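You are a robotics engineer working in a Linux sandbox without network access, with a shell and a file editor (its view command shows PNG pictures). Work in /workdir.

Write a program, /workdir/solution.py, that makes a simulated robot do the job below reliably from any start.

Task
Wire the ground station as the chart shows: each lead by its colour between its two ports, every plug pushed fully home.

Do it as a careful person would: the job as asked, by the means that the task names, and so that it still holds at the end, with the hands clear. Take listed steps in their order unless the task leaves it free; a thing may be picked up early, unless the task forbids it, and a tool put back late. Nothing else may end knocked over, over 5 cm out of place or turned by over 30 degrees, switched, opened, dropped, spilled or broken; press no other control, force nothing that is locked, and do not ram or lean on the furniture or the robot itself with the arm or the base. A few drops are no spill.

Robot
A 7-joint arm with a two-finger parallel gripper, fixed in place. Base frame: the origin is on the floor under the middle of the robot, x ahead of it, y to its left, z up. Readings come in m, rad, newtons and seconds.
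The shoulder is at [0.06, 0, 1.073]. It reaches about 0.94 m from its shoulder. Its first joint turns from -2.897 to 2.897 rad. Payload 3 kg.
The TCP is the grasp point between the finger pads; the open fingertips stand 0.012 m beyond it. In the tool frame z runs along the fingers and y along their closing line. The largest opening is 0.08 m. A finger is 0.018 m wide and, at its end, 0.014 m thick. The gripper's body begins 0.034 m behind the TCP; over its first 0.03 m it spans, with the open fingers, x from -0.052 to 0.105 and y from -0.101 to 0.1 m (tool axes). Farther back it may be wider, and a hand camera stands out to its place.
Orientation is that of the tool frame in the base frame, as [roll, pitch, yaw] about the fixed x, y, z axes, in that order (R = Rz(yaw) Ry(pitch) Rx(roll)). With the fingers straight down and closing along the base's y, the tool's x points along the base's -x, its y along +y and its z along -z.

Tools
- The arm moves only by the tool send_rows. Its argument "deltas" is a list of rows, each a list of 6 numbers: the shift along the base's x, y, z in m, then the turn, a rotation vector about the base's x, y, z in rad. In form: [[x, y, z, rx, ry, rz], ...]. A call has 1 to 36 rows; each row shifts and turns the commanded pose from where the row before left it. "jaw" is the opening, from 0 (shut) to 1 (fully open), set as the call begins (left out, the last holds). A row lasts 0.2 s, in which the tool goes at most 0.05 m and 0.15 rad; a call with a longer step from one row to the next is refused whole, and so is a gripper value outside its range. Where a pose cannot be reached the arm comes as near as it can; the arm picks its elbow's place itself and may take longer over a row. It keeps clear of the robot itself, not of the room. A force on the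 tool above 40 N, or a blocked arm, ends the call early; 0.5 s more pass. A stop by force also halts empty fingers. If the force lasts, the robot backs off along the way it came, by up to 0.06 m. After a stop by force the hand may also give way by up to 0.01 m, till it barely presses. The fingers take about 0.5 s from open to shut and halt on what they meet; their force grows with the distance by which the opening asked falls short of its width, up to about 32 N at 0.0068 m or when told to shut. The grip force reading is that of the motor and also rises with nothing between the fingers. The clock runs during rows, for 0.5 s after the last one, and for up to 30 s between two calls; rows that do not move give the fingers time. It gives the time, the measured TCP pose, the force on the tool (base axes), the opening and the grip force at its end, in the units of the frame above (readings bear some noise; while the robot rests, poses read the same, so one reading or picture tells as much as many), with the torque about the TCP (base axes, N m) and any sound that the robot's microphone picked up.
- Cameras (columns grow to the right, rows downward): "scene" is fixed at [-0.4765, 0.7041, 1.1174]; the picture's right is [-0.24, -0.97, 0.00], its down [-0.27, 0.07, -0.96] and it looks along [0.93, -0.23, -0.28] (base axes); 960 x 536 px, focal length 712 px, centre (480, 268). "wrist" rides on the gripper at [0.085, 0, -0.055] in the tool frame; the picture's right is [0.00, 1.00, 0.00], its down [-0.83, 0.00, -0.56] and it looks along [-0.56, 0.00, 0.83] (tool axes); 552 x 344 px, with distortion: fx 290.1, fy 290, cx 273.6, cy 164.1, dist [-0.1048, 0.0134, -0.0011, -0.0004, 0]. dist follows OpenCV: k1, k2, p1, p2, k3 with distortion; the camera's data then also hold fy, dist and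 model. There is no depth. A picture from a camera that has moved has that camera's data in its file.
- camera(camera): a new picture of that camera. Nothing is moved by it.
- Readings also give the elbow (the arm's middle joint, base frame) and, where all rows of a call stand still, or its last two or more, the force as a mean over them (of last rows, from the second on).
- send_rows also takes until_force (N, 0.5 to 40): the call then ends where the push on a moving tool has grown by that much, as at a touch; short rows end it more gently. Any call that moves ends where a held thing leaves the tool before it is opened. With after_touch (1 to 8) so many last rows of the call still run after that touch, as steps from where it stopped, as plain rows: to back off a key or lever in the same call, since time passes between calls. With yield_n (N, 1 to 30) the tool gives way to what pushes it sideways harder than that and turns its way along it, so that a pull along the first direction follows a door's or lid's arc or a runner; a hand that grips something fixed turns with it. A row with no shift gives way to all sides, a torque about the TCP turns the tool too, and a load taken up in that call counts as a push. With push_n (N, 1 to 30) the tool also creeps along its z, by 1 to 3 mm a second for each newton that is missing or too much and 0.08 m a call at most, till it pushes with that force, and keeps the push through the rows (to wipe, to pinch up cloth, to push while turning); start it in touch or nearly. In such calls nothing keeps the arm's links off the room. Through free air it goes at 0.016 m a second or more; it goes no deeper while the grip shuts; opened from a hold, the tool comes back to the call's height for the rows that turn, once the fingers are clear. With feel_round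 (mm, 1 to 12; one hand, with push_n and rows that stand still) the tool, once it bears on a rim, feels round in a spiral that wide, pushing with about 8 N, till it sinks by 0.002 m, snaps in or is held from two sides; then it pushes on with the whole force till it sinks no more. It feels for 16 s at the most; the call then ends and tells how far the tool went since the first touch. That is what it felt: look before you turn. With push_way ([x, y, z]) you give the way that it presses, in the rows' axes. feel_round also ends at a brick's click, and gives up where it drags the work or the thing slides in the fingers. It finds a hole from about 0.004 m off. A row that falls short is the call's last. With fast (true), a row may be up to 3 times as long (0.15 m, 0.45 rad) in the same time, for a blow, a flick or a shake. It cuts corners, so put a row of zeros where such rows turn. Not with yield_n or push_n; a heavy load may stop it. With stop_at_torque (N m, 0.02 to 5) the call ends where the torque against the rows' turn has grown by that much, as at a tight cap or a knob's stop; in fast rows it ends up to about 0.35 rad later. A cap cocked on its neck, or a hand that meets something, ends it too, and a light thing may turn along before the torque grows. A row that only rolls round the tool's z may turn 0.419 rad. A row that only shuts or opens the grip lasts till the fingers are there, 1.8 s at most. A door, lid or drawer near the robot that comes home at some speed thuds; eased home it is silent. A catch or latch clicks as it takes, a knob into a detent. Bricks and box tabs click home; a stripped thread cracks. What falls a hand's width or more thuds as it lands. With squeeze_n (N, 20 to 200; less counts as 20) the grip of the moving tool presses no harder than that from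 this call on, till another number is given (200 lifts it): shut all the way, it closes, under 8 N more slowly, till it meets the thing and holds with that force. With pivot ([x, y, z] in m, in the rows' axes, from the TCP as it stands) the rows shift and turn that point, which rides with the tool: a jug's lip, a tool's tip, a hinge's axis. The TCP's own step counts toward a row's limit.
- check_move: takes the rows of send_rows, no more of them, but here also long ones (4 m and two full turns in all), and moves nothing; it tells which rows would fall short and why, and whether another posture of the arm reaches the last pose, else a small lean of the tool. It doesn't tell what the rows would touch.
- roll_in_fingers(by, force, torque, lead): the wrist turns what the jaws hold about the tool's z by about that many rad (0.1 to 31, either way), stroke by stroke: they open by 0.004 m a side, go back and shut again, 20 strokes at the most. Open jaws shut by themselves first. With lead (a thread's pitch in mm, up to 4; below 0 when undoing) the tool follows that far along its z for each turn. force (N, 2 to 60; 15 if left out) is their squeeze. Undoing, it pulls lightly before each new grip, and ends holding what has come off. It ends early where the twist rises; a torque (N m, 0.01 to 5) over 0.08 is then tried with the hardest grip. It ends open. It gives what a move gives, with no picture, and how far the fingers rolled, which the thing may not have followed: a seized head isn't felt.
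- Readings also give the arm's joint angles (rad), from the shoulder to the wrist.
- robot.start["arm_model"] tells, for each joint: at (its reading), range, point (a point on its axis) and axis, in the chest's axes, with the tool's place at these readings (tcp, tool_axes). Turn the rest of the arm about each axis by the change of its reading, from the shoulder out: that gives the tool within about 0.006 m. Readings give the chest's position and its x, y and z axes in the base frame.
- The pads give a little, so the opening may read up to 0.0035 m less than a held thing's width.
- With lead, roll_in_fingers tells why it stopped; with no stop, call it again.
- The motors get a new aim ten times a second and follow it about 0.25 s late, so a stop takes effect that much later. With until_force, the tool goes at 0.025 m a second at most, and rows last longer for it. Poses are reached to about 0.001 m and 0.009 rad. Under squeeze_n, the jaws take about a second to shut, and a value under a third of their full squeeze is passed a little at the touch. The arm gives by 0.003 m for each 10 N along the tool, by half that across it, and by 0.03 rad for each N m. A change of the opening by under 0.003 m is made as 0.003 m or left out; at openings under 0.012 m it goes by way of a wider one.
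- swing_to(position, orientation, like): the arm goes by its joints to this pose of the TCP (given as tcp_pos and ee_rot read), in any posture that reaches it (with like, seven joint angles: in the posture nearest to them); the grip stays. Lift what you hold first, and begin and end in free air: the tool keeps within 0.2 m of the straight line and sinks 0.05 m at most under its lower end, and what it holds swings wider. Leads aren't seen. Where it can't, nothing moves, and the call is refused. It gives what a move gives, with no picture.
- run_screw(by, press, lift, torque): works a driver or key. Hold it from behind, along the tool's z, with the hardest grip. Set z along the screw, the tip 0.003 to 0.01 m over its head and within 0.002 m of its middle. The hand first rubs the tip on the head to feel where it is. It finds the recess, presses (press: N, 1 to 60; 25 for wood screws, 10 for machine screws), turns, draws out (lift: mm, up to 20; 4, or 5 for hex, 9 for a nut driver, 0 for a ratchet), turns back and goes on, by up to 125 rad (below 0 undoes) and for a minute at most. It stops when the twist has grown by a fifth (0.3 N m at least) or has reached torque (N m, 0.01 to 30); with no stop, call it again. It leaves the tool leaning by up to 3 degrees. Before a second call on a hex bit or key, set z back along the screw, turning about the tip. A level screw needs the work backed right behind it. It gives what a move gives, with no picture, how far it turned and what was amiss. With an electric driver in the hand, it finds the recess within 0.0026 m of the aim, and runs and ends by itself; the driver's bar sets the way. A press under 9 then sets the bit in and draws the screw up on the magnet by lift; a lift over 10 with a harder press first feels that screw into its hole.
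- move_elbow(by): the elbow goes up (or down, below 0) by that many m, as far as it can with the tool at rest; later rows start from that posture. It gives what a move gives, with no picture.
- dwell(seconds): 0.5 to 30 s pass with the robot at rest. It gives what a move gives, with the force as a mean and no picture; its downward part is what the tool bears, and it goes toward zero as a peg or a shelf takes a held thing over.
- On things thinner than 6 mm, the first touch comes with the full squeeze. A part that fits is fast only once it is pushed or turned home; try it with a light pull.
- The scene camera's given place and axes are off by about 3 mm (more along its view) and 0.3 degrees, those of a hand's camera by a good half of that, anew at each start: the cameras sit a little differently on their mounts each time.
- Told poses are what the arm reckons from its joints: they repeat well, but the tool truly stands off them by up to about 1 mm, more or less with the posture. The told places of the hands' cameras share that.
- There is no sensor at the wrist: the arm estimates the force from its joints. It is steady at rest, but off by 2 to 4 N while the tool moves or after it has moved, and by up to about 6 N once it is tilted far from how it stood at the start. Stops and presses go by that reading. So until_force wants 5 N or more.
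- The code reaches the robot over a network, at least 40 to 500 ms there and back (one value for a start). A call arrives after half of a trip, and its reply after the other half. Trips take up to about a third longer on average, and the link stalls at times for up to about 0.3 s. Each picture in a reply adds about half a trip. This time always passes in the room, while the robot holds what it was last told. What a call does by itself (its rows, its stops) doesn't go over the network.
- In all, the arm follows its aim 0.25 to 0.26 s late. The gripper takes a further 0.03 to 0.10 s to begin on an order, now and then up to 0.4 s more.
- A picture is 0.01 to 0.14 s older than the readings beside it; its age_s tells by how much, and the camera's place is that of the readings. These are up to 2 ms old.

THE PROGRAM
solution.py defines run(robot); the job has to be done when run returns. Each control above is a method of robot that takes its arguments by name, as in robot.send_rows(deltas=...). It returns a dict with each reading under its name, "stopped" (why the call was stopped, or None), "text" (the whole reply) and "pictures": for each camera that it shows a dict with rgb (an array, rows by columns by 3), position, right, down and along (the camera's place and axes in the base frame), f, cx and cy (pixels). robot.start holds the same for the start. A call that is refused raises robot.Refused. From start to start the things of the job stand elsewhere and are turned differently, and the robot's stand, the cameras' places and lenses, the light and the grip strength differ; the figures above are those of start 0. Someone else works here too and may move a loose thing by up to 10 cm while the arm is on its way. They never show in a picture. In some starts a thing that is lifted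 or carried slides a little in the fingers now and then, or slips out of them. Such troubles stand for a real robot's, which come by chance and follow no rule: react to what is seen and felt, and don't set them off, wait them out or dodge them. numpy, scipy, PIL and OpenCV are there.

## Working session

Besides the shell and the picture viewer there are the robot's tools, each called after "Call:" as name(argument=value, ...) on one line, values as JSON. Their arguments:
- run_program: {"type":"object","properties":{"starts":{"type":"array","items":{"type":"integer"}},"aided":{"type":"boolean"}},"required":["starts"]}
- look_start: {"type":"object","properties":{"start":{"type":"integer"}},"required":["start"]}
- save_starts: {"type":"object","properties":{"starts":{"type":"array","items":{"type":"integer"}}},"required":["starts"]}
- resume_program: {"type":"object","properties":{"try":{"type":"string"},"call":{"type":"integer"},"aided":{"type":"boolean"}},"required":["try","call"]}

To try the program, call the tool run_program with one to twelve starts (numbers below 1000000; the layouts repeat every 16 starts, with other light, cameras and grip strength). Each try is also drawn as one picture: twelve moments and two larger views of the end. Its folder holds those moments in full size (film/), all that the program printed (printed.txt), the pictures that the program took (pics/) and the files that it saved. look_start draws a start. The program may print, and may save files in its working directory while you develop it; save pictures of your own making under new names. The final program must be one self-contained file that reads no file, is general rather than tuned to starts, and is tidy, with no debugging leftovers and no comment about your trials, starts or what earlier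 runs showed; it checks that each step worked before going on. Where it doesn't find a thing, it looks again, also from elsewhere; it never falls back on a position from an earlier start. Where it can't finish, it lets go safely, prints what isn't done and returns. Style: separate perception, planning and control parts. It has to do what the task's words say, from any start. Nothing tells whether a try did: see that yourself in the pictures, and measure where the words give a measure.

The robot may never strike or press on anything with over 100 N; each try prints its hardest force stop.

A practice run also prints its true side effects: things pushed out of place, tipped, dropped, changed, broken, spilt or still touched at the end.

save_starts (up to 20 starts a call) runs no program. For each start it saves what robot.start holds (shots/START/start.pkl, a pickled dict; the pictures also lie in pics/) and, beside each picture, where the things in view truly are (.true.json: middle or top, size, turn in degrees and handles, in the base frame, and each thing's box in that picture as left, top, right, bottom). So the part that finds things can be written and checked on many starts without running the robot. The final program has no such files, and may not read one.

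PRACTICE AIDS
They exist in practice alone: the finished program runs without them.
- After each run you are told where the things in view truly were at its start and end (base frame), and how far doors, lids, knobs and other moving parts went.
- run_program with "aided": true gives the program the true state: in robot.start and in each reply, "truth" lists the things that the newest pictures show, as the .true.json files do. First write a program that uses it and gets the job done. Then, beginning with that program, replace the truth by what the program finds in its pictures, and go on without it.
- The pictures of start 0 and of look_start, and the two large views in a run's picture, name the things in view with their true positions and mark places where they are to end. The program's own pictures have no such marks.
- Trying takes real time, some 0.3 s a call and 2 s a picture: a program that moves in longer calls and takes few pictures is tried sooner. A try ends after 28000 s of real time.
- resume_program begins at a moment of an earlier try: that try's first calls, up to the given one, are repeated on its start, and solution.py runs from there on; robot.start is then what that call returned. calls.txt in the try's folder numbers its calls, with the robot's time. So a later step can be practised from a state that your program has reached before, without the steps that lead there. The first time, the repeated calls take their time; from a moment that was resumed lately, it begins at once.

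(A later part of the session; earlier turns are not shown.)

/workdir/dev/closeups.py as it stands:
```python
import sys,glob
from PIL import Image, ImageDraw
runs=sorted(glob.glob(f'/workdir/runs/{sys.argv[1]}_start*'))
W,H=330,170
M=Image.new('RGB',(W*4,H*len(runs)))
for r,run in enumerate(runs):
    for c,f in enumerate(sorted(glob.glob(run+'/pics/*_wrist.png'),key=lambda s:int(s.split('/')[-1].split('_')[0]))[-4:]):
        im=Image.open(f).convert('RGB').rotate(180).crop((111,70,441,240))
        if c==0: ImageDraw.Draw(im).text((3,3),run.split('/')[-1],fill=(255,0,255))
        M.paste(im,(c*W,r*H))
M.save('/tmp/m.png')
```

View /tmp/m.png

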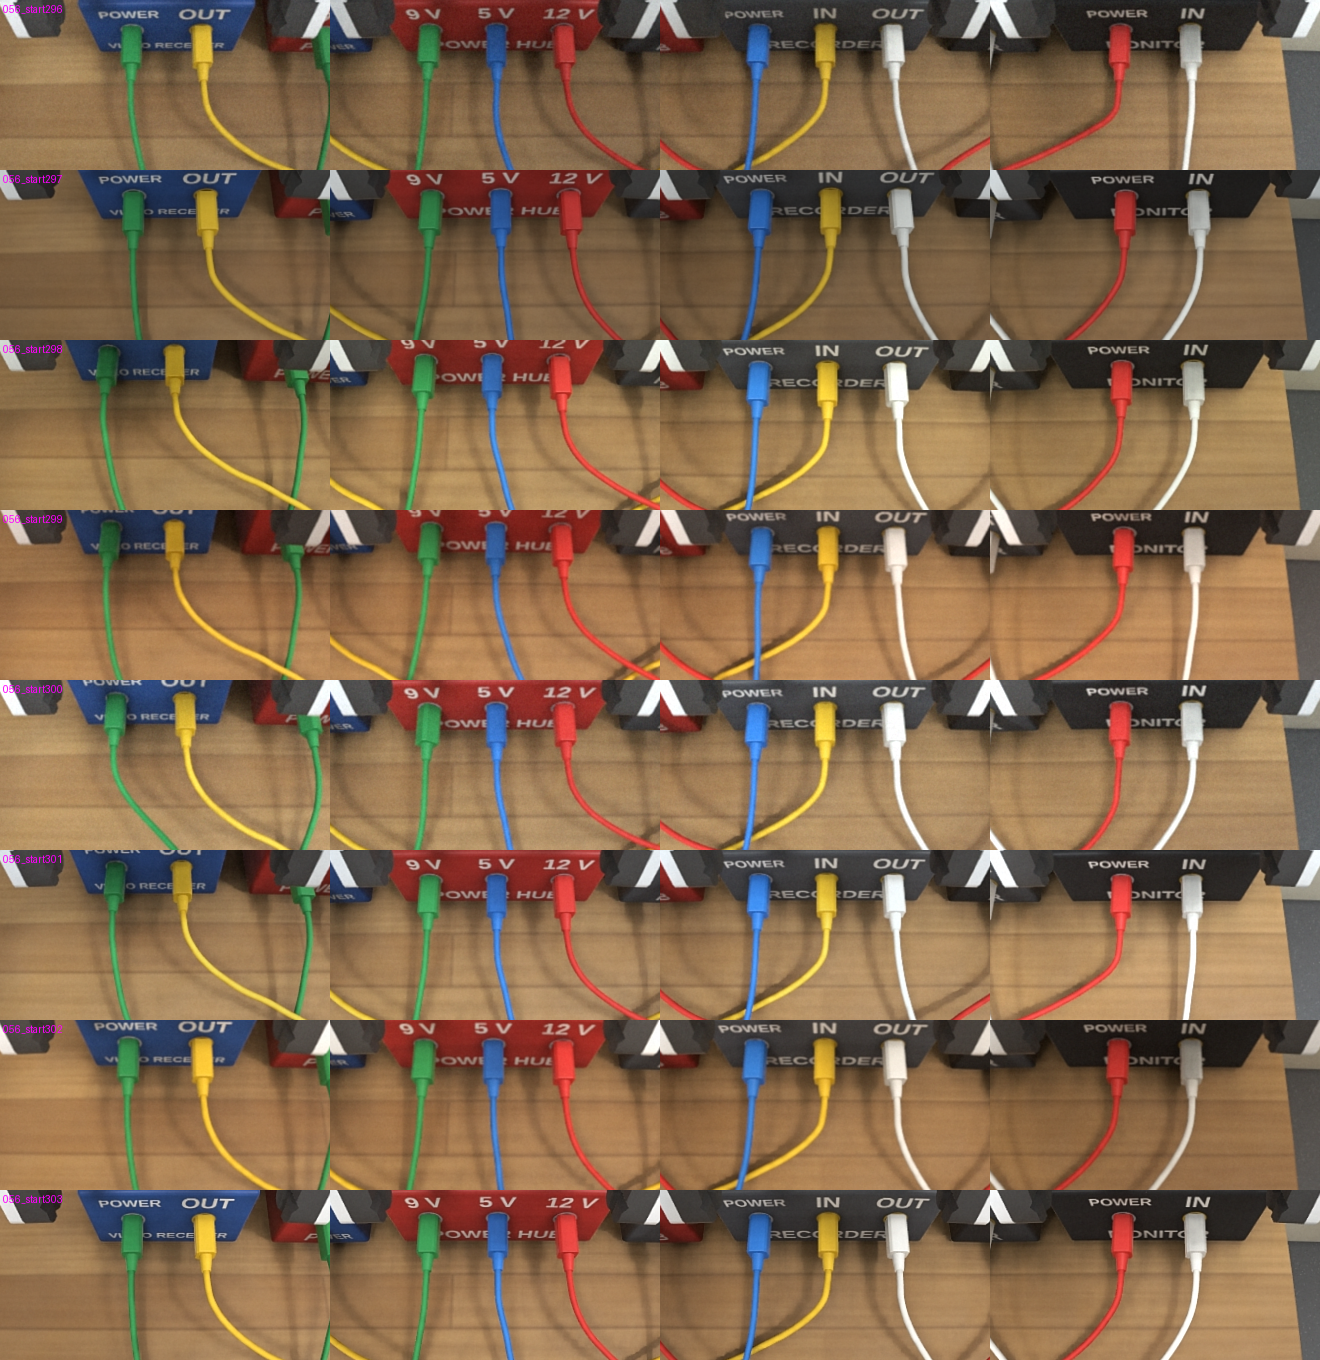

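View /workdir/runs/056_start299/film.png

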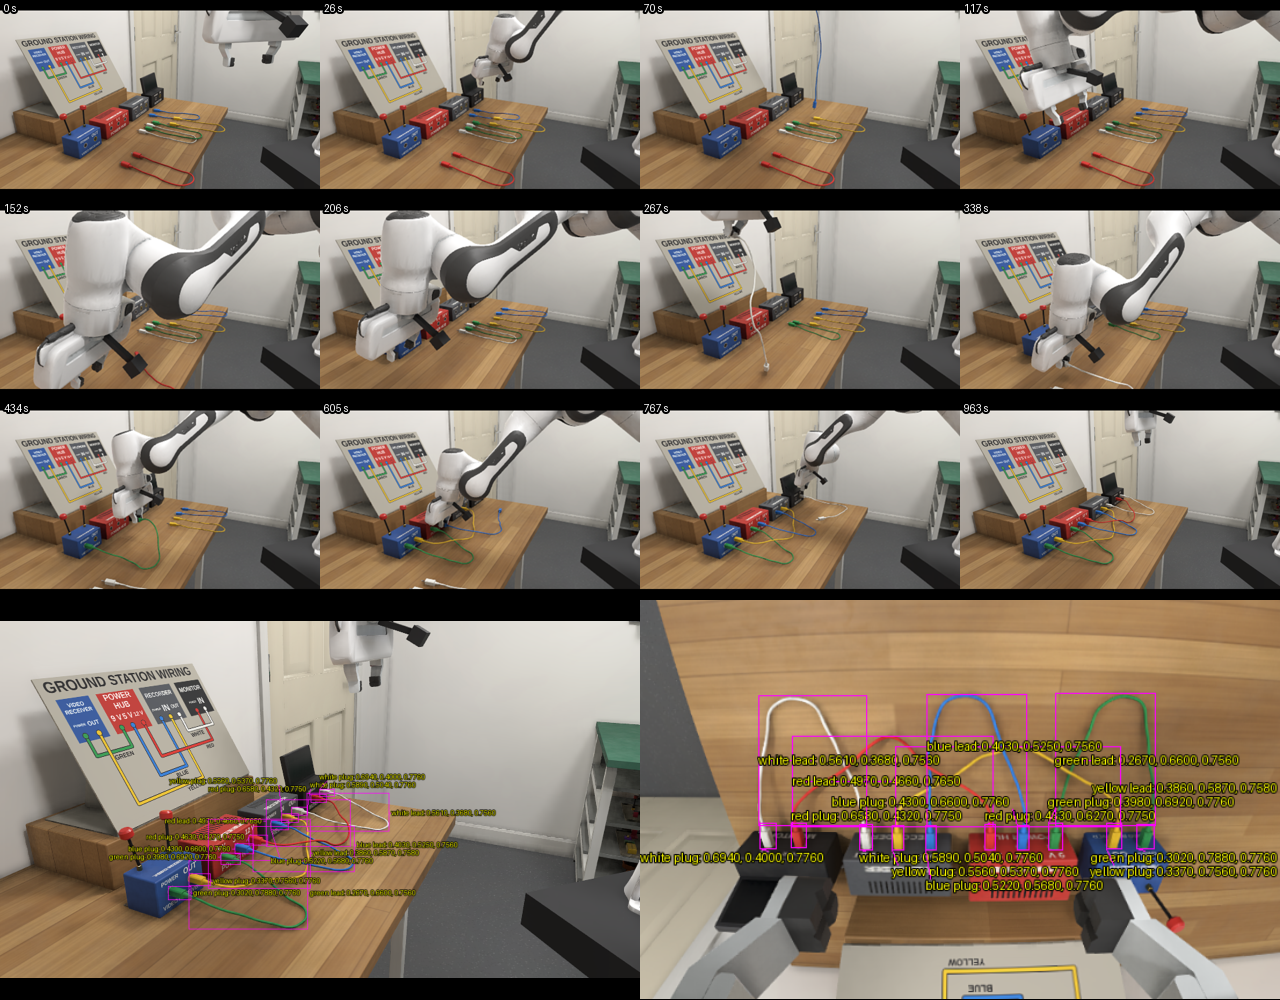

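Call:
run_program(starts=[280,8,121,248,1111,1174,1097,1044])

```text
start 280: the program ran to its end; ended at 936 s after 437 calls; force stops 0; side effects: none; picture: runs/057_start280/film.png
truly, at the start (base frame, m): red lead middle [0.433, 0.198, 0.743]; red plug middle [0.556, 0.188, 0.746], turned -109.0 degrees; red plug middle [0.537, 0.131, 0.746], turned -109.0 degrees; white lead middle [0.513, 0.036, 0.743]; white plug middle [0.631, 0.079, 0.746], turned -84.0 degrees; white plug middle [0.637, 0.019, 0.746], turned -84.0 degrees; green lead middle [0.442, -0.086, 0.743]; green plug middle [0.564, -0.069, 0.746], turned -97.0 degrees; green plug middle [0.557, -0.129, 0.746], turned -97.0 degrees; yellow lead middle [0.426, -0.251, 0.744]; yellow plug middle [0.543, -0.203, 0.746], turned -83.0 degrees; yellow plug middle [0.549, -0.255, 0.746], turned -78.0 degrees; blue lead middle [0.43, -0.307, 0.744]; blue plug middle [0.553, -0.332, 0.746], turned -114.0 degrees; blue plug middle [0.523, -0.383, 0.746], turned -117.0 degrees
truly, at the end (base frame, m): red lead middle [0.576, -0.169, 0.758]; red plug middle [0.671, -0.034, 0.776], turned -90.0 degrees; red plug middle [0.671, -0.31, 0.776], turned -90.0 degrees; white lead middle [0.566, -0.281, 0.767]; white plug middle [0.673, -0.358, 0.776], turned -90.0 degrees; white plug middle [0.673, -0.21, 0.776], turned 106.0 degrees; green lead middle [0.556, 0.126, 0.756]; green plug middle [0.671, 0.194, 0.776], turned -90.0 degrees; green plug middle [0.671, 0.058, 0.776], turned -90.0 degrees; yellow lead middle [0.59, -0.009, 0.767]; yellow plug middle [0.673, -0.164, 0.776], turned 90.0 degrees; yellow plug middle [0.673, 0.146, 0.776], turned -90.0 degrees; blue lead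 middle [0.558, -0.06, 0.767]; blue plug middle [0.671, 0.012, 0.776], turned 90.0 degrees; blue plug middle [0.671, -0.118, 0.776], turned -90.0 degrees
All five leads are wired as the chart shows.

start 8: the program ran to its end; ended at 998 s after 477 calls; force stops 0; side effects: none; picture: runs/057_start8/film.png
truly, at the start (base frame, m): red lead middle [0.433, 0.198, 0.743]; red plug middle [0.556, 0.188, 0.746], turned -109.0 degrees; red plug middle [0.537, 0.131, 0.746], turned -109.0 degrees; white lead middle [0.513, 0.036, 0.743]; white plug middle [0.631, 0.079, 0.746], turned -84.0 degrees; white plug middle [0.637, 0.019, 0.746], turned -84.0 degrees; green lead middle [0.442, -0.085, 0.743]; green plug middle [0.564, -0.069, 0.746], turned -96.0 degrees; green plug middle [0.558, -0.129, 0.746], turned -96.0 degrees; yellow lead middle [0.426, -0.25, 0.744]; yellow plug middle [0.543, -0.203, 0.746], turned -83.0 degrees; yellow plug middle [0.549, -0.255, 0.746], turned -77.0 degrees; blue lead middle [0.43, -0.307, 0.744]; blue plug middle [0.553, -0.332, 0.746], turned -114.0 degrees; blue plug middle [0.523, -0.383, 0.746], turned -117.0 degrees
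truly, at the end (base frame, m): red lead middle [0.576, -0.169, 0.759]; red plug middle [0.671, -0.034, 0.776], turned -90.0 degrees; red plug middle [0.671, -0.31, 0.776], turned -90.0 degrees; white lead middle [0.565, -0.281, 0.767]; white plug middle [0.673, -0.358, 0.776], turned -90.0 degrees; white plug middle [0.673, -0.21, 0.776], turned -7.0 degrees; green lead middle [0.556, 0.127, 0.756]; green plug middle [0.671, 0.194, 0.776], turned -90.0 degrees; green plug middle [0.671, 0.058, 0.776], turned -90.0 degrees; yellow lead middle [0.588, -0.01, 0.766]; yellow plug middle [0.673, -0.164, 0.776], turned 90.0 degrees; yellow plug middle [0.673, 0.146, 0.776], turned -90.0 degrees; blue lead middle [0.555, -0.051, 0.764]; blue plug middle [0.671, 0.012, 0.776], turned 28.0 degrees; blue plug middle [0.671, -0.118, 0.776], turned -90.0 degrees
All five leads are wired as the chart shows.

start 121: the program ran to its end; ended at 923 s after 404 calls; force stops 0; side effects: none; picture: runs/057_start121/film.png
truly, at the start (base frame, m): red lead middle [0.13, 0.485, 0.743]; red plug middle [0.157, 0.606, 0.746], turned -25.0 degrees; red plug middle [0.209, 0.578, 0.746], turned -29.0 degrees; white lead middle [0.231, 0.497, 0.743]; white plug middle [0.293, 0.606, 0.746], turned -39.0 degrees; white plug middle [0.337, 0.565, 0.746], turned -45.0 degrees; green lead middle [0.299, 0.387, 0.743]; green plug middle [0.372, 0.486, 0.746], turned -51.0 degrees; green plug middle [0.41, 0.44, 0.746], turned -51.0 degrees; yellow lead middle [0.225, 0.294, 0.741]; yellow plug middle [0.297, 0.397, 0.747], turned -48.0 degrees; yellow plug middle [0.336, 0.352, 0.746], turned -49.0 degrees; blue lead middle [0.385, 0.156, 0.742]; blue plug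 middle [0.453, 0.259, 0.746], turned -48.0 degrees; blue plug middle [0.494, 0.214, 0.746], turned -48.0 degrees
truly, at the end (base frame, m): red lead middle [0.425, 0.397, 0.767]; red plug middle [0.587, 0.361, 0.776], turned -46.0 degrees; red plug middle [0.392, 0.556, 0.776], turned -112.0 degrees; white lead middle [0.491, 0.296, 0.756]; white plug middle [0.518, 0.433, 0.776], turned -45.0 degrees; white plug middle [0.623, 0.329, 0.776], turned -45.0 degrees; green lead middle [0.196, 0.591, 0.755]; green plug middle [0.231, 0.718, 0.776], turned -45.0 degrees; green plug middle [0.327, 0.621, 0.776], turned -45.0 degrees; yellow lead middle [0.316, 0.515, 0.759]; yellow plug middle [0.267, 0.685, 0.776], turned -45.0 degrees; yellow plug middle [0.486, 0.466, 0.776], turned -45.0 degrees; blue lead middle [0.323, 0.463, 0.756]; blue plug middle [0.36, 0.589, 0.776], turned -45.0 degrees; blue plug middle [0.452, 0.497, 0.776], turned -45.0 degrees
All five leads are wired as the chart shows.

start 248: the program ran to its end; ended at 967 s after 436 calls; force stops 0; side effects: none; picture: runs/057_start248/film.png
truly, at the start (base frame, m): red lead middle [0.433, 0.198, 0.743]; red plug middle [0.556, 0.188, 0.746], turned -109.0 degrees; red plug middle [0.537, 0.131, 0.746], turned -109.0 degrees; white lead middle [0.513, 0.036, 0.743]; white plug middle [0.631, 0.079, 0.746], turned -84.0 degrees; white plug middle [0.637, 0.019, 0.746], turned -84.0 degrees; green lead middle [0.442, -0.086, 0.743]; green plug middle [0.564, -0.069, 0.746], turned -97.0 degrees; green plug middle [0.557, -0.129, 0.746], turned -97.0 degrees; yellow lead middle [0.426, -0.251, 0.744]; yellow plug middle [0.543, -0.203, 0.746], turned -83.0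 degrees; yellow plug middle [0.549, -0.255, 0.746], turned -78.0 degrees; blue lead middle [0.43, -0.307, 0.744]; blue plug middle [0.553, -0.332, 0.746], turned -114.0 degrees; blue plug middle [0.523, -0.383, 0.746], turned -117.0 degrees
truly, at the end (base frame, m): red lead middle [0.576, -0.169, 0.758]; red plug middle [0.671, -0.034, 0.776], turned -90.0 degrees; red plug middle [0.671, -0.31, 0.776], turned -90.0 degrees; white lead middle [0.566, -0.282, 0.767]; white plug middle [0.673, -0.358, 0.776], turned -90.0 degrees; white plug middle [0.673, -0.21, 0.776], turned -128.0 degrees; green lead middle [0.556, 0.127, 0.756]; green plug middle [0.671, 0.194, 0.776], turned -90.0 degrees; green plug middle [0.671, 0.058, 0.776], turned -90.0 degrees; yellow lead middle [0.59, -0.009, 0.767]; yellow plug middle [0.673, -0.164, 0.776], turned 90.0 degrees; yellow plug middle [0.673, 0.146, 0.776], turned -90.0 degrees; blue lead middle [0.558, -0.06, 0.768]; blue plug middle [0.671, 0.012, 0.776], turned 90.0 degrees; blue plug middle [0.671, -0.118, 0.776], turned -90.0 degrees
All five leads are wired as the chart shows.

start 1111: the program ran to its end; ended at 1174 s after 541 calls; force stops 0; side effects: none; picture: runs/057_start1111/film.png
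truly, at the start (base frame, m): red lead middle [0.13, 0.524, 0.743]; red plug middle [0.224, 0.604, 0.746], turned -64.0 degrees; red plug middle [0.25, 0.55, 0.746], turned -64.0 degrees; white lead middle [0.259, 0.413, 0.743]; white plug middle [0.295, 0.533, 0.746], turned -31.0 degrees; white plug middle [0.346, 0.503, 0.746], turned -31.0 degrees; green lead middle [0.367, 0.372, 0.743]; green plug middle [0.437, 0.474, 0.746], turned -49.0 degrees; green plug middle [0.476, 0.429, 0.746], turned -49.0 degrees; yellow lead middle [0.462, 0.219, 0.744]; yellow plug middle [0.459, 0.343, 0.746], turned -12.0 degrees; yellow plug middle [0.517, 0.333, 0.746], turned -14.0 degrees; blue lead middle [0.514, 0.189, 0.744]; blue plug middle [0.613, 0.277, 0.746], turned -57.0 degrees; blue plug middle [0.624, 0.213, 0.746], turned -57.0 degrees
truly, at the end (base frame, m): red lead middle [0.458, 0.363, 0.778]; red plug middle [0.623, 0.326, 0.776], turned -45.0 degrees; red plug middle [0.428, 0.521, 0.776], turned -45.0 degrees; white lead middle [0.527, 0.261, 0.757]; white plug middle [0.554, 0.398, 0.776], turned -45.0 degrees; white plug middle [0.658, 0.293, 0.776], turned -45.0 degrees; green lead middle [0.234, 0.553, 0.754]; green plug middle [0.266, 0.682, 0.775], turned -45.0 degrees; green plug middle [0.363, 0.586, 0.776], turned -45.0 degrees; yellow lead middle [0.362, 0.493, 0.759]; yellow plug middle [0.521, 0.431, 0.776], turned -45.0 degrees; yellow plug middle [0.302, 0.65, 0.776], turned -45.0 degrees; blue lead middle [0.405, 0.418, 0.771]; blue plug middle [0.487, 0.462, 0.776], turned 135.0 degrees; blue plug middle [0.395, 0.553, 0.775], turned -45.0 degrees
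All five leads are wired as the chart shows.

start 1174: the program ran to its end; ended at 970 s after 439 calls; force stops 0; side effects: none; picture: runs/057_start1174/film.png
truly, at the start (base frame, m): red lead middle [0.112, 0.673, 0.743]; red plug middle [0.214, 0.743, 0.746], turned -70.0 degrees; red plug middle [0.234, 0.687, 0.746], turned -70.0 degrees; white lead middle [0.275, 0.522, 0.743]; white plug middle [0.291, 0.64, 0.746], turned -28.0 degrees; white plug middle [0.352, 0.628, 0.746], turned -25.0 degrees; green lead middle [0.265, 0.485, 0.745]; green plug middle [0.375, 0.542, 0.747], turned -79.0 degrees; green plug middle [0.389, 0.481, 0.746], turned -72.0 degrees; yellow lead middle [0.321, 0.295, 0.742]; yellow plug middle [0.338, 0.421, 0.746], turned -22.0 degrees; yellow plug middle [0.393, 0.396, 0.747], turned -19.0 degrees; blue lead middle [0.422, 0.364, 0.757]; blue plug middle [0.523, 0.424, 0.746], turned -84.0 degrees; blue plug middle [0.543, 0.372, 0.746], turned 2.0 degrees
truly, at the end (base frame, m): red lead middle [0.434, 0.462, 0.763]; red plug middle [0.587, 0.432, 0.776], turned -45.0 degrees; red plug middle [0.392, 0.627, 0.776], turned -45.0 degrees; white lead middle [0.491, 0.367, 0.756]; white plug middle [0.518, 0.504, 0.776], turned -45.0 degrees; white plug middle [0.623, 0.4, 0.776], turned -45.0 degrees; green lead middle [0.205, 0.672, 0.757]; green plug middle [0.327, 0.692, 0.776], turned -45.0 degrees; green plug middle [0.231, 0.788, 0.776], turned -45.0 degrees; yellow lead middle [0.315, 0.587, 0.758]; yellow plug middle [0.267, 0.756, 0.776], turned -45.0 degrees; yellow plug middle [0.486, 0.537, 0.776], turned -45.0 degrees; blue lead middle [0.329, 0.528, 0.759]; blue plug middle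 [0.36, 0.659, 0.776], turned 8.0 degrees; blue plug middle [0.452, 0.568, 0.776], turned -45.0 degrees
All five leads are wired as the chart shows.

start 1097: the program ran to its end; ended at 1081 s after 431 calls; force stops 0; side effects: none; picture: runs/057_start1097/film.png
truly, at the start (base frame, m): red lead middle [0.13, 0.485, 0.743]; red plug middle [0.157, 0.606, 0.746], turned -25.0 degrees; red plug middle [0.209, 0.578, 0.746], turned -29.0 degrees; white lead middle [0.231, 0.497, 0.743]; white plug middle [0.293, 0.606, 0.746], turned -39.0 degrees; white plug middle [0.337, 0.565, 0.746], turned -45.0 degrees; green lead middle [0.299, 0.387, 0.743]; green plug middle [0.372, 0.486, 0.746], turned -51.0 degrees; green plug middle [0.41, 0.44, 0.746], turned -51.0 degrees; yellow lead middle [0.225, 0.294, 0.741]; yellow plug middle [0.297, 0.397, 0.747], turned -48.0 degrees; yellow plug middle [0.336, 0.352, 0.746], turned -49.0 degrees; blue lead middle [0.385, 0.156, 0.742]; blue plug middle [0.453, 0.259, 0.746], turned -48.0 degrees; blue plug middle [0.494, 0.214, 0.746], turned -48.0 degrees
truly, at the end (base frame, m): red lead middle [0.422, 0.393, 0.759]; red plug middle [0.392, 0.556, 0.776], turned -45.0 degrees; red plug middle [0.587, 0.361, 0.776], turned -45.0 degrees; white lead middle [0.493, 0.307, 0.767]; white plug middle [0.623, 0.329, 0.776], turned -45.0 degrees; white plug middle [0.518, 0.433, 0.776], turned -1.0 degrees; green lead middle [0.206, 0.593, 0.766]; green plug middle [0.327, 0.621, 0.776], turned -30.0 degrees; green plug middle [0.231, 0.718, 0.776], turned -45.0 degrees; yellow lead middle [0.315, 0.516, 0.759]; yellow plug middle [0.267, 0.685, 0.776], turned -45.0 degrees; yellow plug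 middle [0.486, 0.466, 0.776], turned -45.0 degrees; blue lead middle [0.324, 0.462, 0.756]; blue plug middle [0.36, 0.589, 0.776], turned -45.0 degrees; blue plug middle [0.452, 0.497, 0.776], turned -45.0 degrees
All five leads are wired as the chart shows.

start 1044: the program ran to its end; ended at 844 s after 421 calls; force stops 0; side effects: none; picture: runs/057_start1044/film.png
truly, at the start (base frame, m): red lead middle [0.033, 0.517, 0.743]; red plug middle [0.063, 0.636, 0.746], turned -29.0 degrees; red plug middle [0.116, 0.607, 0.746], turned -29.0 degrees; white lead middle [0.137, 0.433, 0.744]; white plug middle [0.165, 0.555, 0.746], turned -24.0 degrees; white plug middle [0.219, 0.529, 0.746], turned -30.0 degrees; green lead middle [0.182, 0.392, 0.743]; green plug middle [0.245, 0.497, 0.746], turned -41.0 degrees; green plug middle [0.287, 0.456, 0.746], turned -45.0 degrees; yellow lead middle [0.309, 0.31, 0.743]; yellow plug middle [0.356, 0.427, 0.746], turned -36.0 degrees; yellow plug middle [0.404, 0.392, 0.746], turned -36.0 degrees; blue lead middle [0.345, 0.173, 0.743]; blue plug middle [0.389, 0.287, 0.746], turned -35.0 degrees; blue plug middle [0.438, 0.253, 0.746], turned -35.0 degrees
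truly, at the end (base frame, m): red lead middle [0.358, 0.398, 0.767]; red plug middle [0.517, 0.361, 0.776], turned -45.0 degrees; red plug middle [0.322, 0.556, 0.775], turned -45.0 degrees; white lead middle [0.42, 0.297, 0.756]; white plug middle [0.448, 0.433, 0.776], turned -45.0 degrees; white plug middle [0.552, 0.329, 0.776], turned -45.0 degrees; green lead middle [0.127, 0.589, 0.755]; green plug middle [0.16, 0.717, 0.776], turned -45.0 degrees; green plug middle [0.256, 0.621, 0.776], turned -45.0 degrees; yellow lead middle [0.244, 0.516, 0.759]; yellow plug middle [0.196, 0.685, 0.776], turned -45.0 degrees; yellow plug middle [0.415, 0.466, 0.776], turned -45.0 degrees; blue lead middle [0.257, 0.458, 0.756]; blue plug middle [0.289, 0.589, 0.776], turned -45.0 degrees; blue plug middle [0.381, 0.497, 0.776], turned -45.0 degrees
All five leads are wired as the chart shows.
```

```bash
cd /workdir; python3 dev/closeups.py 057; python3 dev/steps.py 057
```

```text
044 14 R13@037 R14@064 W15@093 W14@123 G20@149 G20@182 Y20@213 Y19@244 B21@274 B18@306 W24@334 W20@370 R17@400 R18@428 7
097 14 R16@039 ?12@073 ?14@098 G21@126 G12@160 G20@184 Y18@215 Y21@244 B23@276 W22@310 ?22@342 ?19@376 R25@405 R18@441 7
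111 15 R12@038 R15@064 W14@094 W13@121 G21@146 G7@180 [15]G21@252 Y22@284 Y20@318 B20@349 [15]B18@429 W23@457 W18@491 R21@519 R22@550 7
174 14 R13@038 R14@066 W16@095 W14@126 G22@153 G22@187 Y28@220 Y21@260 B22@292 B22@324 W25@357 W18@393 R17@421 R17@449 7
121 13 R16@038 W12@071 W14@096 G22@124 G17@159 Y20@188 Y17@219 B19@247 B18@277 W23@305 W22@340 R26@372 R19@410 7
248 14 R12@041 R15@067 W15@097 W14@126 G16@152 G17@180 Y21@209 Y18@243 B23@272 B22@306 W25@338 W22@374 R26@407 R20@444 7
280 14 R12@038 R15@064 W12@094 W14@120 B21@147 B22@180 Y24@213 Y20@250 B22@281 B21@314 W23@345 W19@380 R22@409 R22@442 7
rt8 15 R13@038 R14@066 W12@095 W14@121 G19@148 G22@179 Y26@212 ?22@251 B20@284 B18@315 W34@343 W21@390 W19@421 R26@450 R20@487 7
```

View /tmp/m.png

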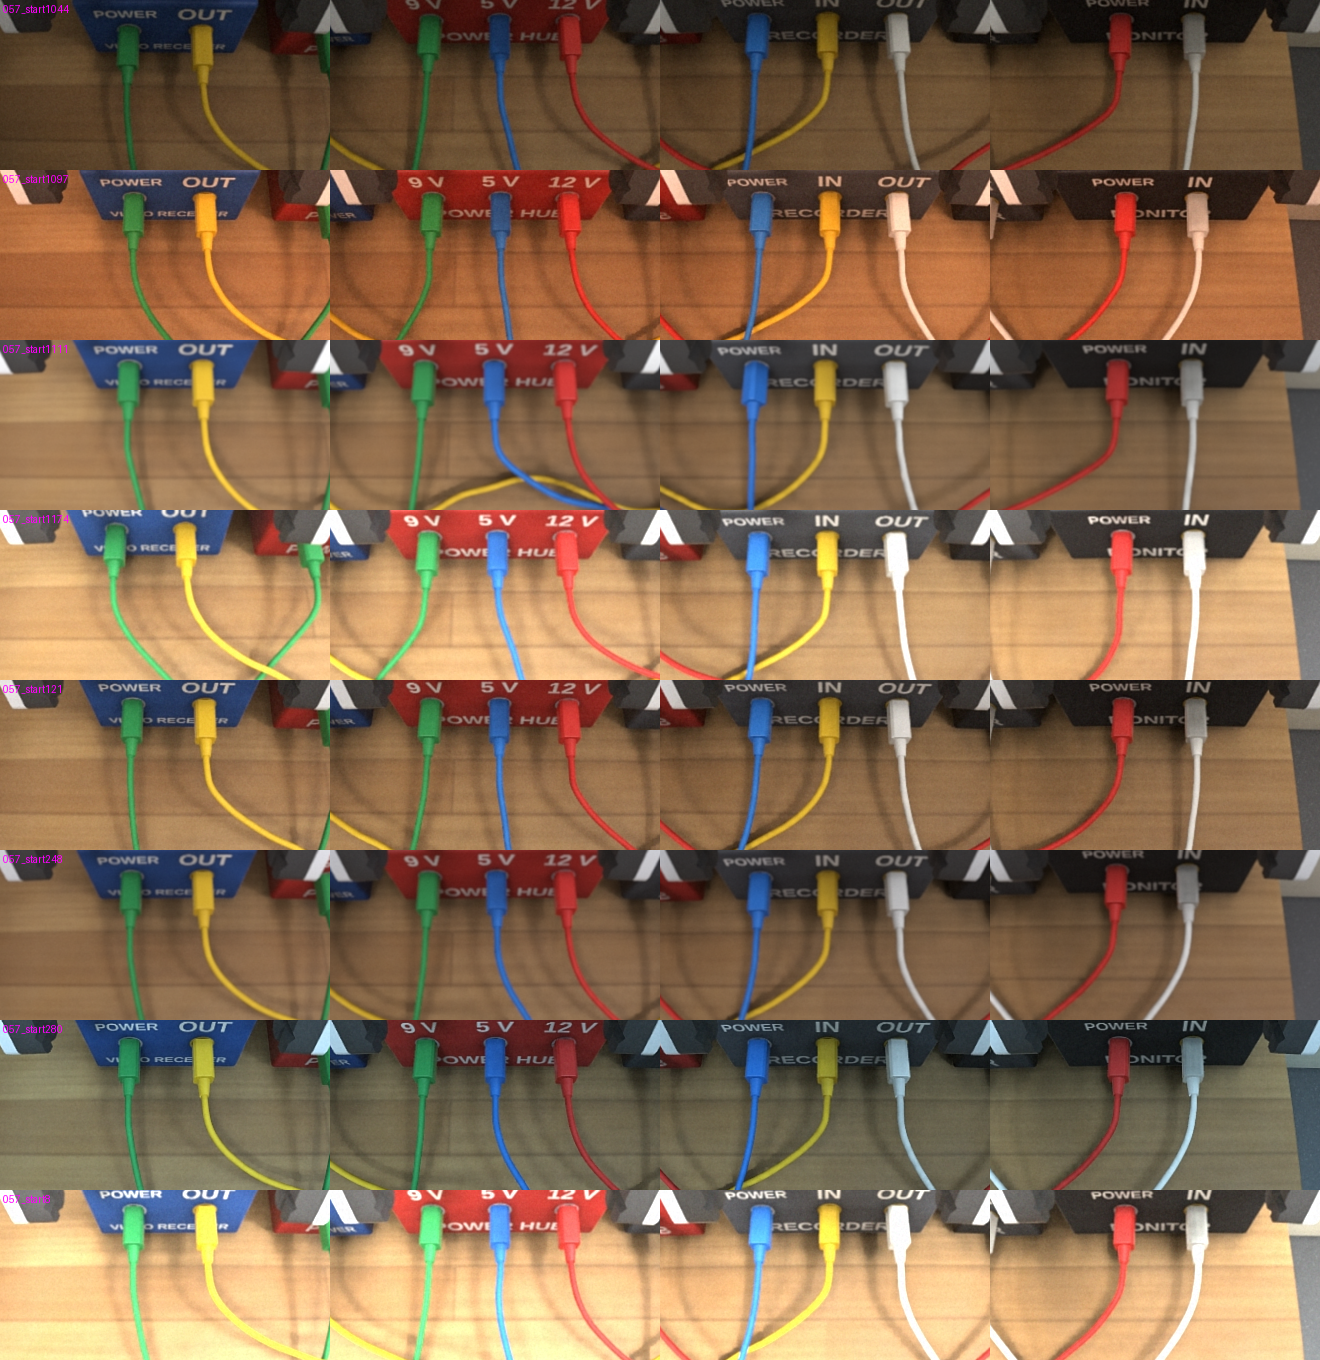

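Call:
run_program(starts=[48016,731057,205314,917443,66420,389109,540822,128903])

```text
start 48016: the program ran to its end; ended at 932 s after 419 calls; force stops 0; side effects: none; picture: runs/058_start48016/film.png
truly, at the start (base frame, m): red lead middle [0.127, 0.741, 0.743]; red plug middle [0.238, 0.794, 0.746], turned -78.0 degrees; red plug middle [0.25, 0.736, 0.746], turned -78.0 degrees; white lead middle [0.247, 0.607, 0.743]; white plug middle [0.339, 0.693, 0.746], turned -61.0 degrees; white plug middle [0.368, 0.64, 0.746], turned -61.0 degrees; green lead middle [0.322, 0.484, 0.743]; green plug middle [0.412, 0.568, 0.746], turned -61.0 degrees; green plug middle [0.441, 0.516, 0.746], turned -61.0 degrees; yellow lead middle [0.313, 0.341, 0.741]; yellow plug middle [0.37, 0.452, 0.746], turned -41.0 degrees; yellow plug middle [0.415, 0.413, 0.746], turned -41.0 degrees; blue lead middle [0.53, 0.271, 0.743]; blue plug middle [0.614, 0.362, 0.746], turned -57.0 degrees; blue plug middle [0.646, 0.311, 0.746], turned -57.0 degrees
truly, at the end (base frame, m): red lead middle [0.499, 0.466, 0.767]; red plug middle [0.658, 0.432, 0.776], turned -45.0 degrees; red plug middle [0.463, 0.627, 0.776], turned -45.0 degrees; white lead middle [0.563, 0.378, 0.767]; white plug middle [0.694, 0.399, 0.776], turned -45.0 degrees; white plug middle [0.589, 0.504, 0.776], turned -23.0 degrees; green lead middle [0.268, 0.66, 0.756]; green plug middle [0.302, 0.788, 0.776], turned -45.0 degrees; green plug middle [0.398, 0.692, 0.776], turned -45.0 degrees; yellow lead middle [0.385, 0.587, 0.76]; yellow plug middle [0.337, 0.756, 0.776], turned -45.0 degrees; yellow plug middle [0.556, 0.537, 0.776], turned -45.0 degrees; blue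 lead middle [0.397, 0.53, 0.756]; blue plug middle [0.43, 0.659, 0.776], turned -45.0 degrees; blue plug middle [0.522, 0.568, 0.776], turned -45.0 degrees
All five leads are wired as the chart shows.

start 731057: the program ran to its end; ended at 904 s after 429 calls; force stops 0; side effects: none; picture: runs/058_start731057/film.png
truly, at the start (base frame, m): red lead middle [0.153, 0.617, 0.743]; red plug middle [0.259, 0.681, 0.746], turned -73.0 degrees; red plug middle [0.276, 0.623, 0.746], turned -73.0 degrees; white lead middle [0.25, 0.504, 0.743]; white plug middle [0.359, 0.568, 0.746], turned -73.0 degrees; white plug middle [0.376, 0.511, 0.746], turned -73.0 degrees; green lead middle [0.358, 0.406, 0.743]; green plug middle [0.435, 0.503, 0.746], turned -52.0 degrees; green plug middle [0.471, 0.455, 0.746], turned -52.0 degrees; yellow lead middle [0.438, 0.269, 0.744]; yellow plug middle [0.466, 0.39, 0.746], turned -31.0 degrees; yellow plug middle [0.519, 0.366, 0.746], turned -29.0 degrees; blue lead middle [0.47, 0.233, 0.744]; blue plug middle [0.584, 0.285, 0.746], turned -78.0 degrees; blue plug middle [0.589, 0.23, 0.746], turned -74.0 degrees
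truly, at the end (base frame, m): red lead middle [0.498, 0.399, 0.777]; red plug middle [0.658, 0.361, 0.776], turned -45.0 degrees; red plug middle [0.463, 0.556, 0.776], turned -45.0 degrees; white lead middle [0.563, 0.307, 0.767]; white plug middle [0.694, 0.329, 0.776], turned -45.0 degrees; white plug middle [0.589, 0.433, 0.776], turned -58.0 degrees; green lead middle [0.269, 0.588, 0.755]; green plug middle [0.302, 0.718, 0.776], turned -45.0 degrees; green plug middle [0.398, 0.621, 0.776], turned -45.0 degrees; yellow lead middle [0.404, 0.511, 0.767]; yellow plug middle [0.337, 0.685, 0.776], turned -44.0 degrees; yellow plug middle [0.556, 0.466, 0.776], turned -45.0 degrees; blue lead middle [0.391, 0.467, 0.761]; blue plug middle [0.43, 0.589, 0.776], turned -45.0 degrees; blue plug middle [0.522, 0.497, 0.776], turned -45.0 degrees
All five leads are wired as the chart shows.

start 205314: the program ran to its end; ended at 906 s after 412 calls; force stops 0; side effects: none; picture: runs/058_start205314/film.png
truly, at the start (base frame, m): red lead middle [0.0, 0.548, 0.744]; red plug middle [0.085, 0.64, 0.746], turned -56.0 degrees; red plug middle [0.115, 0.587, 0.747], turned -56.0 degrees; white lead middle [0.107, 0.541, 0.743]; white plug middle [0.213, 0.608, 0.746], turned -72.0 degrees; white plug middle [0.233, 0.551, 0.746], turned -72.0 degrees; green lead middle [0.226, 0.358, 0.743]; green plug middle [0.249, 0.479, 0.746], turned -25.0 degrees; green plug middle [0.303, 0.454, 0.746], turned -25.0 degrees; yellow lead middle [0.301, 0.316, 0.743]; yellow plug middle [0.347, 0.433, 0.746], turned -35.0 degrees; yellow plug middle [0.396, 0.398, 0.746], turned -35.0 degrees; blue lead middle [0.405, 0.199, 0.743]; blue plug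 middle [0.495, 0.284, 0.746], turned -61.0 degrees; blue plug middle [0.524, 0.231, 0.746], turned -61.0 degrees; wiring chart middle [0.496, 0.748, 0.963], turned -47.0 degrees
truly, at the end (base frame, m): red lead middle [0.354, 0.397, 0.766]; red plug middle [0.517, 0.361, 0.776], turned -45.0 degrees; red plug middle [0.322, 0.556, 0.776], turned 46.0 degrees; white lead middle [0.42, 0.297, 0.756]; white plug middle [0.448, 0.433, 0.776], turned -45.0 degrees; white plug middle [0.552, 0.329, 0.776], turned -45.0 degrees; green lead middle [0.126, 0.589, 0.756]; green plug middle [0.16, 0.717, 0.776], turned -45.0 degrees; green plug middle [0.257, 0.621, 0.776], turned -45.0 degrees; yellow lead middle [0.244, 0.516, 0.759]; yellow plug middle [0.196, 0.685, 0.776], turned -45.0 degrees; yellow plug middle [0.415, 0.466, 0.776], turned -45.0 degrees; blue lead middle [0.254, 0.462, 0.755]; blue plug middle [0.289, 0.589, 0.776], turned -45.0 degrees; blue plug middle [0.381, 0.497, 0.776], turned -45.0 degrees
All five leads are wired as the chart shows.

start 917443: the program ran to its end; ended at 959 s after 400 calls; force stops 0; side effects: none; picture: runs/058_start917443/film.png
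truly, at the start (base frame, m): red lead middle [0.239, 0.616, 0.743]; red plug middle [0.333, 0.696, 0.746], turned -64.0 degrees; red plug middle [0.359, 0.643, 0.746], turned -64.0 degrees; white lead middle [0.394, 0.389, 0.743]; white plug middle [0.428, 0.511, 0.746], turned -28.0 degrees; white plug middle [0.477, 0.48, 0.746], turned -31.0 degrees; green lead middle [0.477, 0.352, 0.744]; green plug middle [0.555, 0.448, 0.746], turned -51.0 degrees; green plug middle [0.59, 0.402, 0.746], turned -56.0 degrees; yellow lead middle [0.542, 0.321, 0.743]; yellow plug middle [0.646, 0.39, 0.746], turned -71.0 degrees; yellow plug middle [0.666, 0.333, 0.746], turned -70.0 degrees; blue lead middle [0.542, 0.156, 0.743]; blue plug middle [0.633, 0.239, 0.746], turned -62.0 degrees; blue plug middle [0.662, 0.187, 0.746], turned -62.0 degrees
truly, at the end (base frame, m): red lead middle [0.605, 0.363, 0.767]; red plug middle [0.764, 0.326, 0.776], turned -45.0 degrees; red plug middle [0.569, 0.521, 0.776], turned -45.0 degrees; white lead middle [0.669, 0.272, 0.767]; white plug middle [0.8, 0.293, 0.776], turned -45.0 degrees; white plug middle [0.695, 0.398, 0.776], turned 136.0 degrees; green lead middle [0.373, 0.555, 0.755]; green plug middle [0.408, 0.682, 0.776], turned -45.0 degrees; green plug middle [0.504, 0.586, 0.776], turned -45.0 degrees; yellow lead middle [0.492, 0.481, 0.759]; yellow plug middle [0.443, 0.65, 0.776], turned -45.0 degrees; yellow plug middle [0.663, 0.431, 0.776], turned -45.0 degrees; blue lead middle [0.502, 0.425, 0.757]; blue plug middle [0.537, 0.553, 0.776], turned -45.0 degrees; blue plug middle [0.628, 0.462, 0.776], turned -45.0 degrees
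All five leads are wired as the chart shows.

start 66420: the program ran to its end; ended at 860 s after 410 calls; force stops 0; side effects: none; picture: runs/058_start66420/film.png
truly, at the start (base frame, m): red lead middle [0.033, 0.517, 0.743]; red plug middle [0.063, 0.636, 0.746], turned -29.0 degrees; red plug middle [0.116, 0.607, 0.746], turned -29.0 degrees; white lead middle [0.137, 0.433, 0.744]; white plug middle [0.165, 0.555, 0.746], turned -24.0 degrees; white plug middle [0.219, 0.529, 0.746], turned -30.0 degrees; green lead middle [0.182, 0.392, 0.743]; green plug middle [0.245, 0.497, 0.746], turned -41.0 degrees; green plug middle [0.287, 0.456, 0.746], turned -45.0 degrees; yellow lead middle [0.309, 0.31, 0.743]; yellow plug middle [0.356, 0.427, 0.746], turned -36.0 degrees; yellow plug middle [0.404, 0.392, 0.746], turned -36.0 degrees; blue lead middle [0.345, 0.173, 0.743]; blue plug middle [0.389, 0.287, 0.746], turned -35.0 degrees; blue plug middle [0.438, 0.253, 0.746], turned -35.0 degrees
truly, at the end (base frame, m): red lead middle [0.351, 0.394, 0.759]; red plug middle [0.322, 0.556, 0.776], turned -45.0 degrees; red plug middle [0.517, 0.361, 0.776], turned -45.0 degrees; white lead middle [0.422, 0.308, 0.767]; white plug middle [0.552, 0.329, 0.776], turned -46.0 degrees; white plug middle [0.448, 0.433, 0.776], turned 21.0 degrees; green lead middle [0.126, 0.59, 0.756]; green plug middle [0.16, 0.718, 0.776], turned -45.0 degrees; green plug middle [0.256, 0.621, 0.776], turned -45.0 degrees; yellow lead middle [0.244, 0.517, 0.759]; yellow plug middle [0.196, 0.685, 0.776], turned -45.0 degrees; yellow plug middle [0.415, 0.466, 0.776], turned -45.0 degrees; blue lead middle [0.253, 0.462, 0.756]; blue plug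 middle [0.289, 0.589, 0.776], turned -45.0 degrees; blue plug middle [0.381, 0.497, 0.776], turned -45.0 degrees
All five leads are wired as the chart shows.

start 389109: the program ran to its end; ended at 866 s after 418 calls; force stops 0; side effects: none; picture: runs/058_start389109/film.png
truly, at the start (base frame, m): red lead middle [0.211, 0.582, 0.743]; red plug middle [0.279, 0.686, 0.746], turned -47.0 degrees; red plug middle [0.319, 0.641, 0.746], turned -47.0 degrees; white lead middle [0.222, 0.477, 0.743]; white plug middle [0.336, 0.531, 0.746], turned -79.0 degrees; white plug middle [0.348, 0.472, 0.746], turned -79.0 degrees; green lead middle [0.366, 0.386, 0.744]; green plug middle [0.406, 0.506, 0.746], turned -31.0 degrees; green plug middle [0.457, 0.466, 0.747], turned -37.0 degrees; yellow lead middle [0.407, 0.371, 0.743]; yellow plug middle [0.505, 0.45, 0.746], turned -65.0 degrees; yellow plug middle [0.528, 0.395, 0.746], turned -60.0 degrees; blue lead middle [0.554, 0.143, 0.743]; blue plug middle [0.559, 0.266, 0.746], turned -16.0 degrees; blue plug middle [0.617, 0.249, 0.746], turned -16.0 degrees
truly, at the end (base frame, m): red lead middle [0.499, 0.397, 0.766]; red plug middle [0.658, 0.361, 0.776], turned -45.0 degrees; red plug middle [0.463, 0.556, 0.776], turned -45.0 degrees; white lead middle [0.562, 0.296, 0.757]; white plug middle [0.589, 0.433, 0.776], turned -45.0 degrees; white plug middle [0.694, 0.329, 0.776], turned -45.0 degrees; green lead middle [0.267, 0.59, 0.755]; green plug middle [0.302, 0.717, 0.776], turned -45.0 degrees; green plug middle [0.398, 0.621, 0.776], turned -45.0 degrees; yellow lead middle [0.386, 0.516, 0.759]; yellow plug middle [0.337, 0.685, 0.776], turned -45.0 degrees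; yellow plug middle [0.556, 0.466, 0.776], turned -45.0 degrees; blue lead middle [0.397, 0.46, 0.757]; blue plug middle [0.43, 0.589, 0.776], turned -45.0 degrees; blue plug middle [0.522, 0.497, 0.776], turned -45.0 degrees
All five leads are wired as the chart shows.

start 540822: the program ran to its end; ended at 946 s after 424 calls; force stops 0; side effects: none; picture: runs/058_start540822/film.png
truly, at the start (base frame, m): red lead middle [0.112, 0.673, 0.743]; red plug middle [0.214, 0.743, 0.746], turned -70.0 degrees; red plug middle [0.234, 0.687, 0.746], turned -70.0 degrees; white lead middle [0.275, 0.522, 0.743]; white plug middle [0.291, 0.64, 0.746], turned -28.0 degrees; white plug middle [0.352, 0.628, 0.746], turned -25.0 degrees; green lead middle [0.265, 0.485, 0.745]; green plug middle [0.375, 0.542, 0.747], turned -79.0 degrees; green plug middle [0.389, 0.481, 0.746], turned -72.0 degrees; yellow lead middle [0.321, 0.295, 0.742]; yellow plug middle [0.338, 0.421, 0.746], turned -22.0 degrees; yellow plug middle [0.393, 0.396, 0.747], turned -19.0 degrees; blue lead middle [0.422, 0.364, 0.757]; blue plug middle [0.523, 0.424, 0.746], turned -84.0 degrees; blue plug middle [0.543, 0.372, 0.746], turned 2.0 degrees
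truly, at the end (base frame, m): red lead middle [0.427, 0.465, 0.763]; red plug middle [0.587, 0.432, 0.775], turned -45.0 degrees; red plug middle [0.392, 0.627, 0.776], turned -45.0 degrees; white lead middle [0.492, 0.378, 0.767]; white plug middle [0.623, 0.4, 0.776], turned -45.0 degrees; white plug middle [0.518, 0.504, 0.776], turned 157.0 degrees; green lead middle [0.205, 0.673, 0.757]; green plug middle [0.327, 0.692, 0.776], turned -45.0 degrees; green plug middle [0.231, 0.788, 0.776], turned -45.0 degrees; yellow lead middle [0.319, 0.586, 0.765]; yellow plug middle [0.486, 0.537, 0.776], turned 134.0 degrees; yellow plug middle [0.267, 0.756, 0.776], turned -45.0 degrees; blue lead middle [0.334, 0.536, 0.765]; blue plug middle [0.452, 0.568, 0.776], turned 136.0 degrees; blue plug middle [0.36, 0.659, 0.775], turned -45.0 degrees
All five leads are wired as the chart shows.

start 128903: the program ran to its end; ended at 991 s after 453 calls; force stops 0; side effects: none; picture: runs/058_start128903/film.png
truly, at the start (base frame, m): red lead middle [0.13, 0.524, 0.743]; red plug middle [0.224, 0.604, 0.746], turned -64.0 degrees; red plug middle [0.25, 0.55, 0.746], turned -64.0 degrees; white lead middle [0.259, 0.413, 0.743]; white plug middle [0.295, 0.533, 0.746], turned -31.0 degrees; white plug middle [0.346, 0.503, 0.746], turned -31.0 degrees; green lead middle [0.367, 0.372, 0.743]; green plug middle [0.437, 0.474, 0.746], turned -49.0 degrees; green plug middle [0.476, 0.429, 0.746], turned -49.0 degrees; yellow lead middle [0.462, 0.219, 0.744]; yellow plug middle [0.459, 0.343, 0.746], turned -12.0 degrees; yellow plug middle [0.517, 0.333, 0.746], turned -14.0 degrees; blue lead middle [0.514, 0.189, 0.744]; blue plug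 middle [0.613, 0.277, 0.746], turned -57.0 degrees; blue plug middle [0.624, 0.213, 0.746], turned -57.0 degrees
truly, at the end (base frame, m): red lead middle [0.46, 0.361, 0.763]; red plug middle [0.623, 0.326, 0.776], turned -45.0 degrees; red plug middle [0.427, 0.521, 0.775], turned 38.0 degrees; white lead middle [0.526, 0.261, 0.756]; white plug middle [0.554, 0.398, 0.776], turned -45.0 degrees; white plug middle [0.658, 0.293, 0.776], turned -45.0 degrees; green lead middle [0.235, 0.552, 0.755]; green plug middle [0.266, 0.682, 0.775], turned -45.0 degrees; green plug middle [0.363, 0.586, 0.776], turned -45.0 degrees; yellow lead middle [0.352, 0.485, 0.767]; yellow plug middle [0.521, 0.431, 0.776], turned -39.0 degrees; yellow plug middle [0.302, 0.65, 0.776], turned -45.0 degrees; blue lead middle [0.369, 0.431, 0.766]; blue plug middle [0.487, 0.462, 0.776], turned 135.0 degrees; blue plug middle [0.395, 0.553, 0.776], turned -45.0 degrees
All five leads are wired as the chart shows.
```

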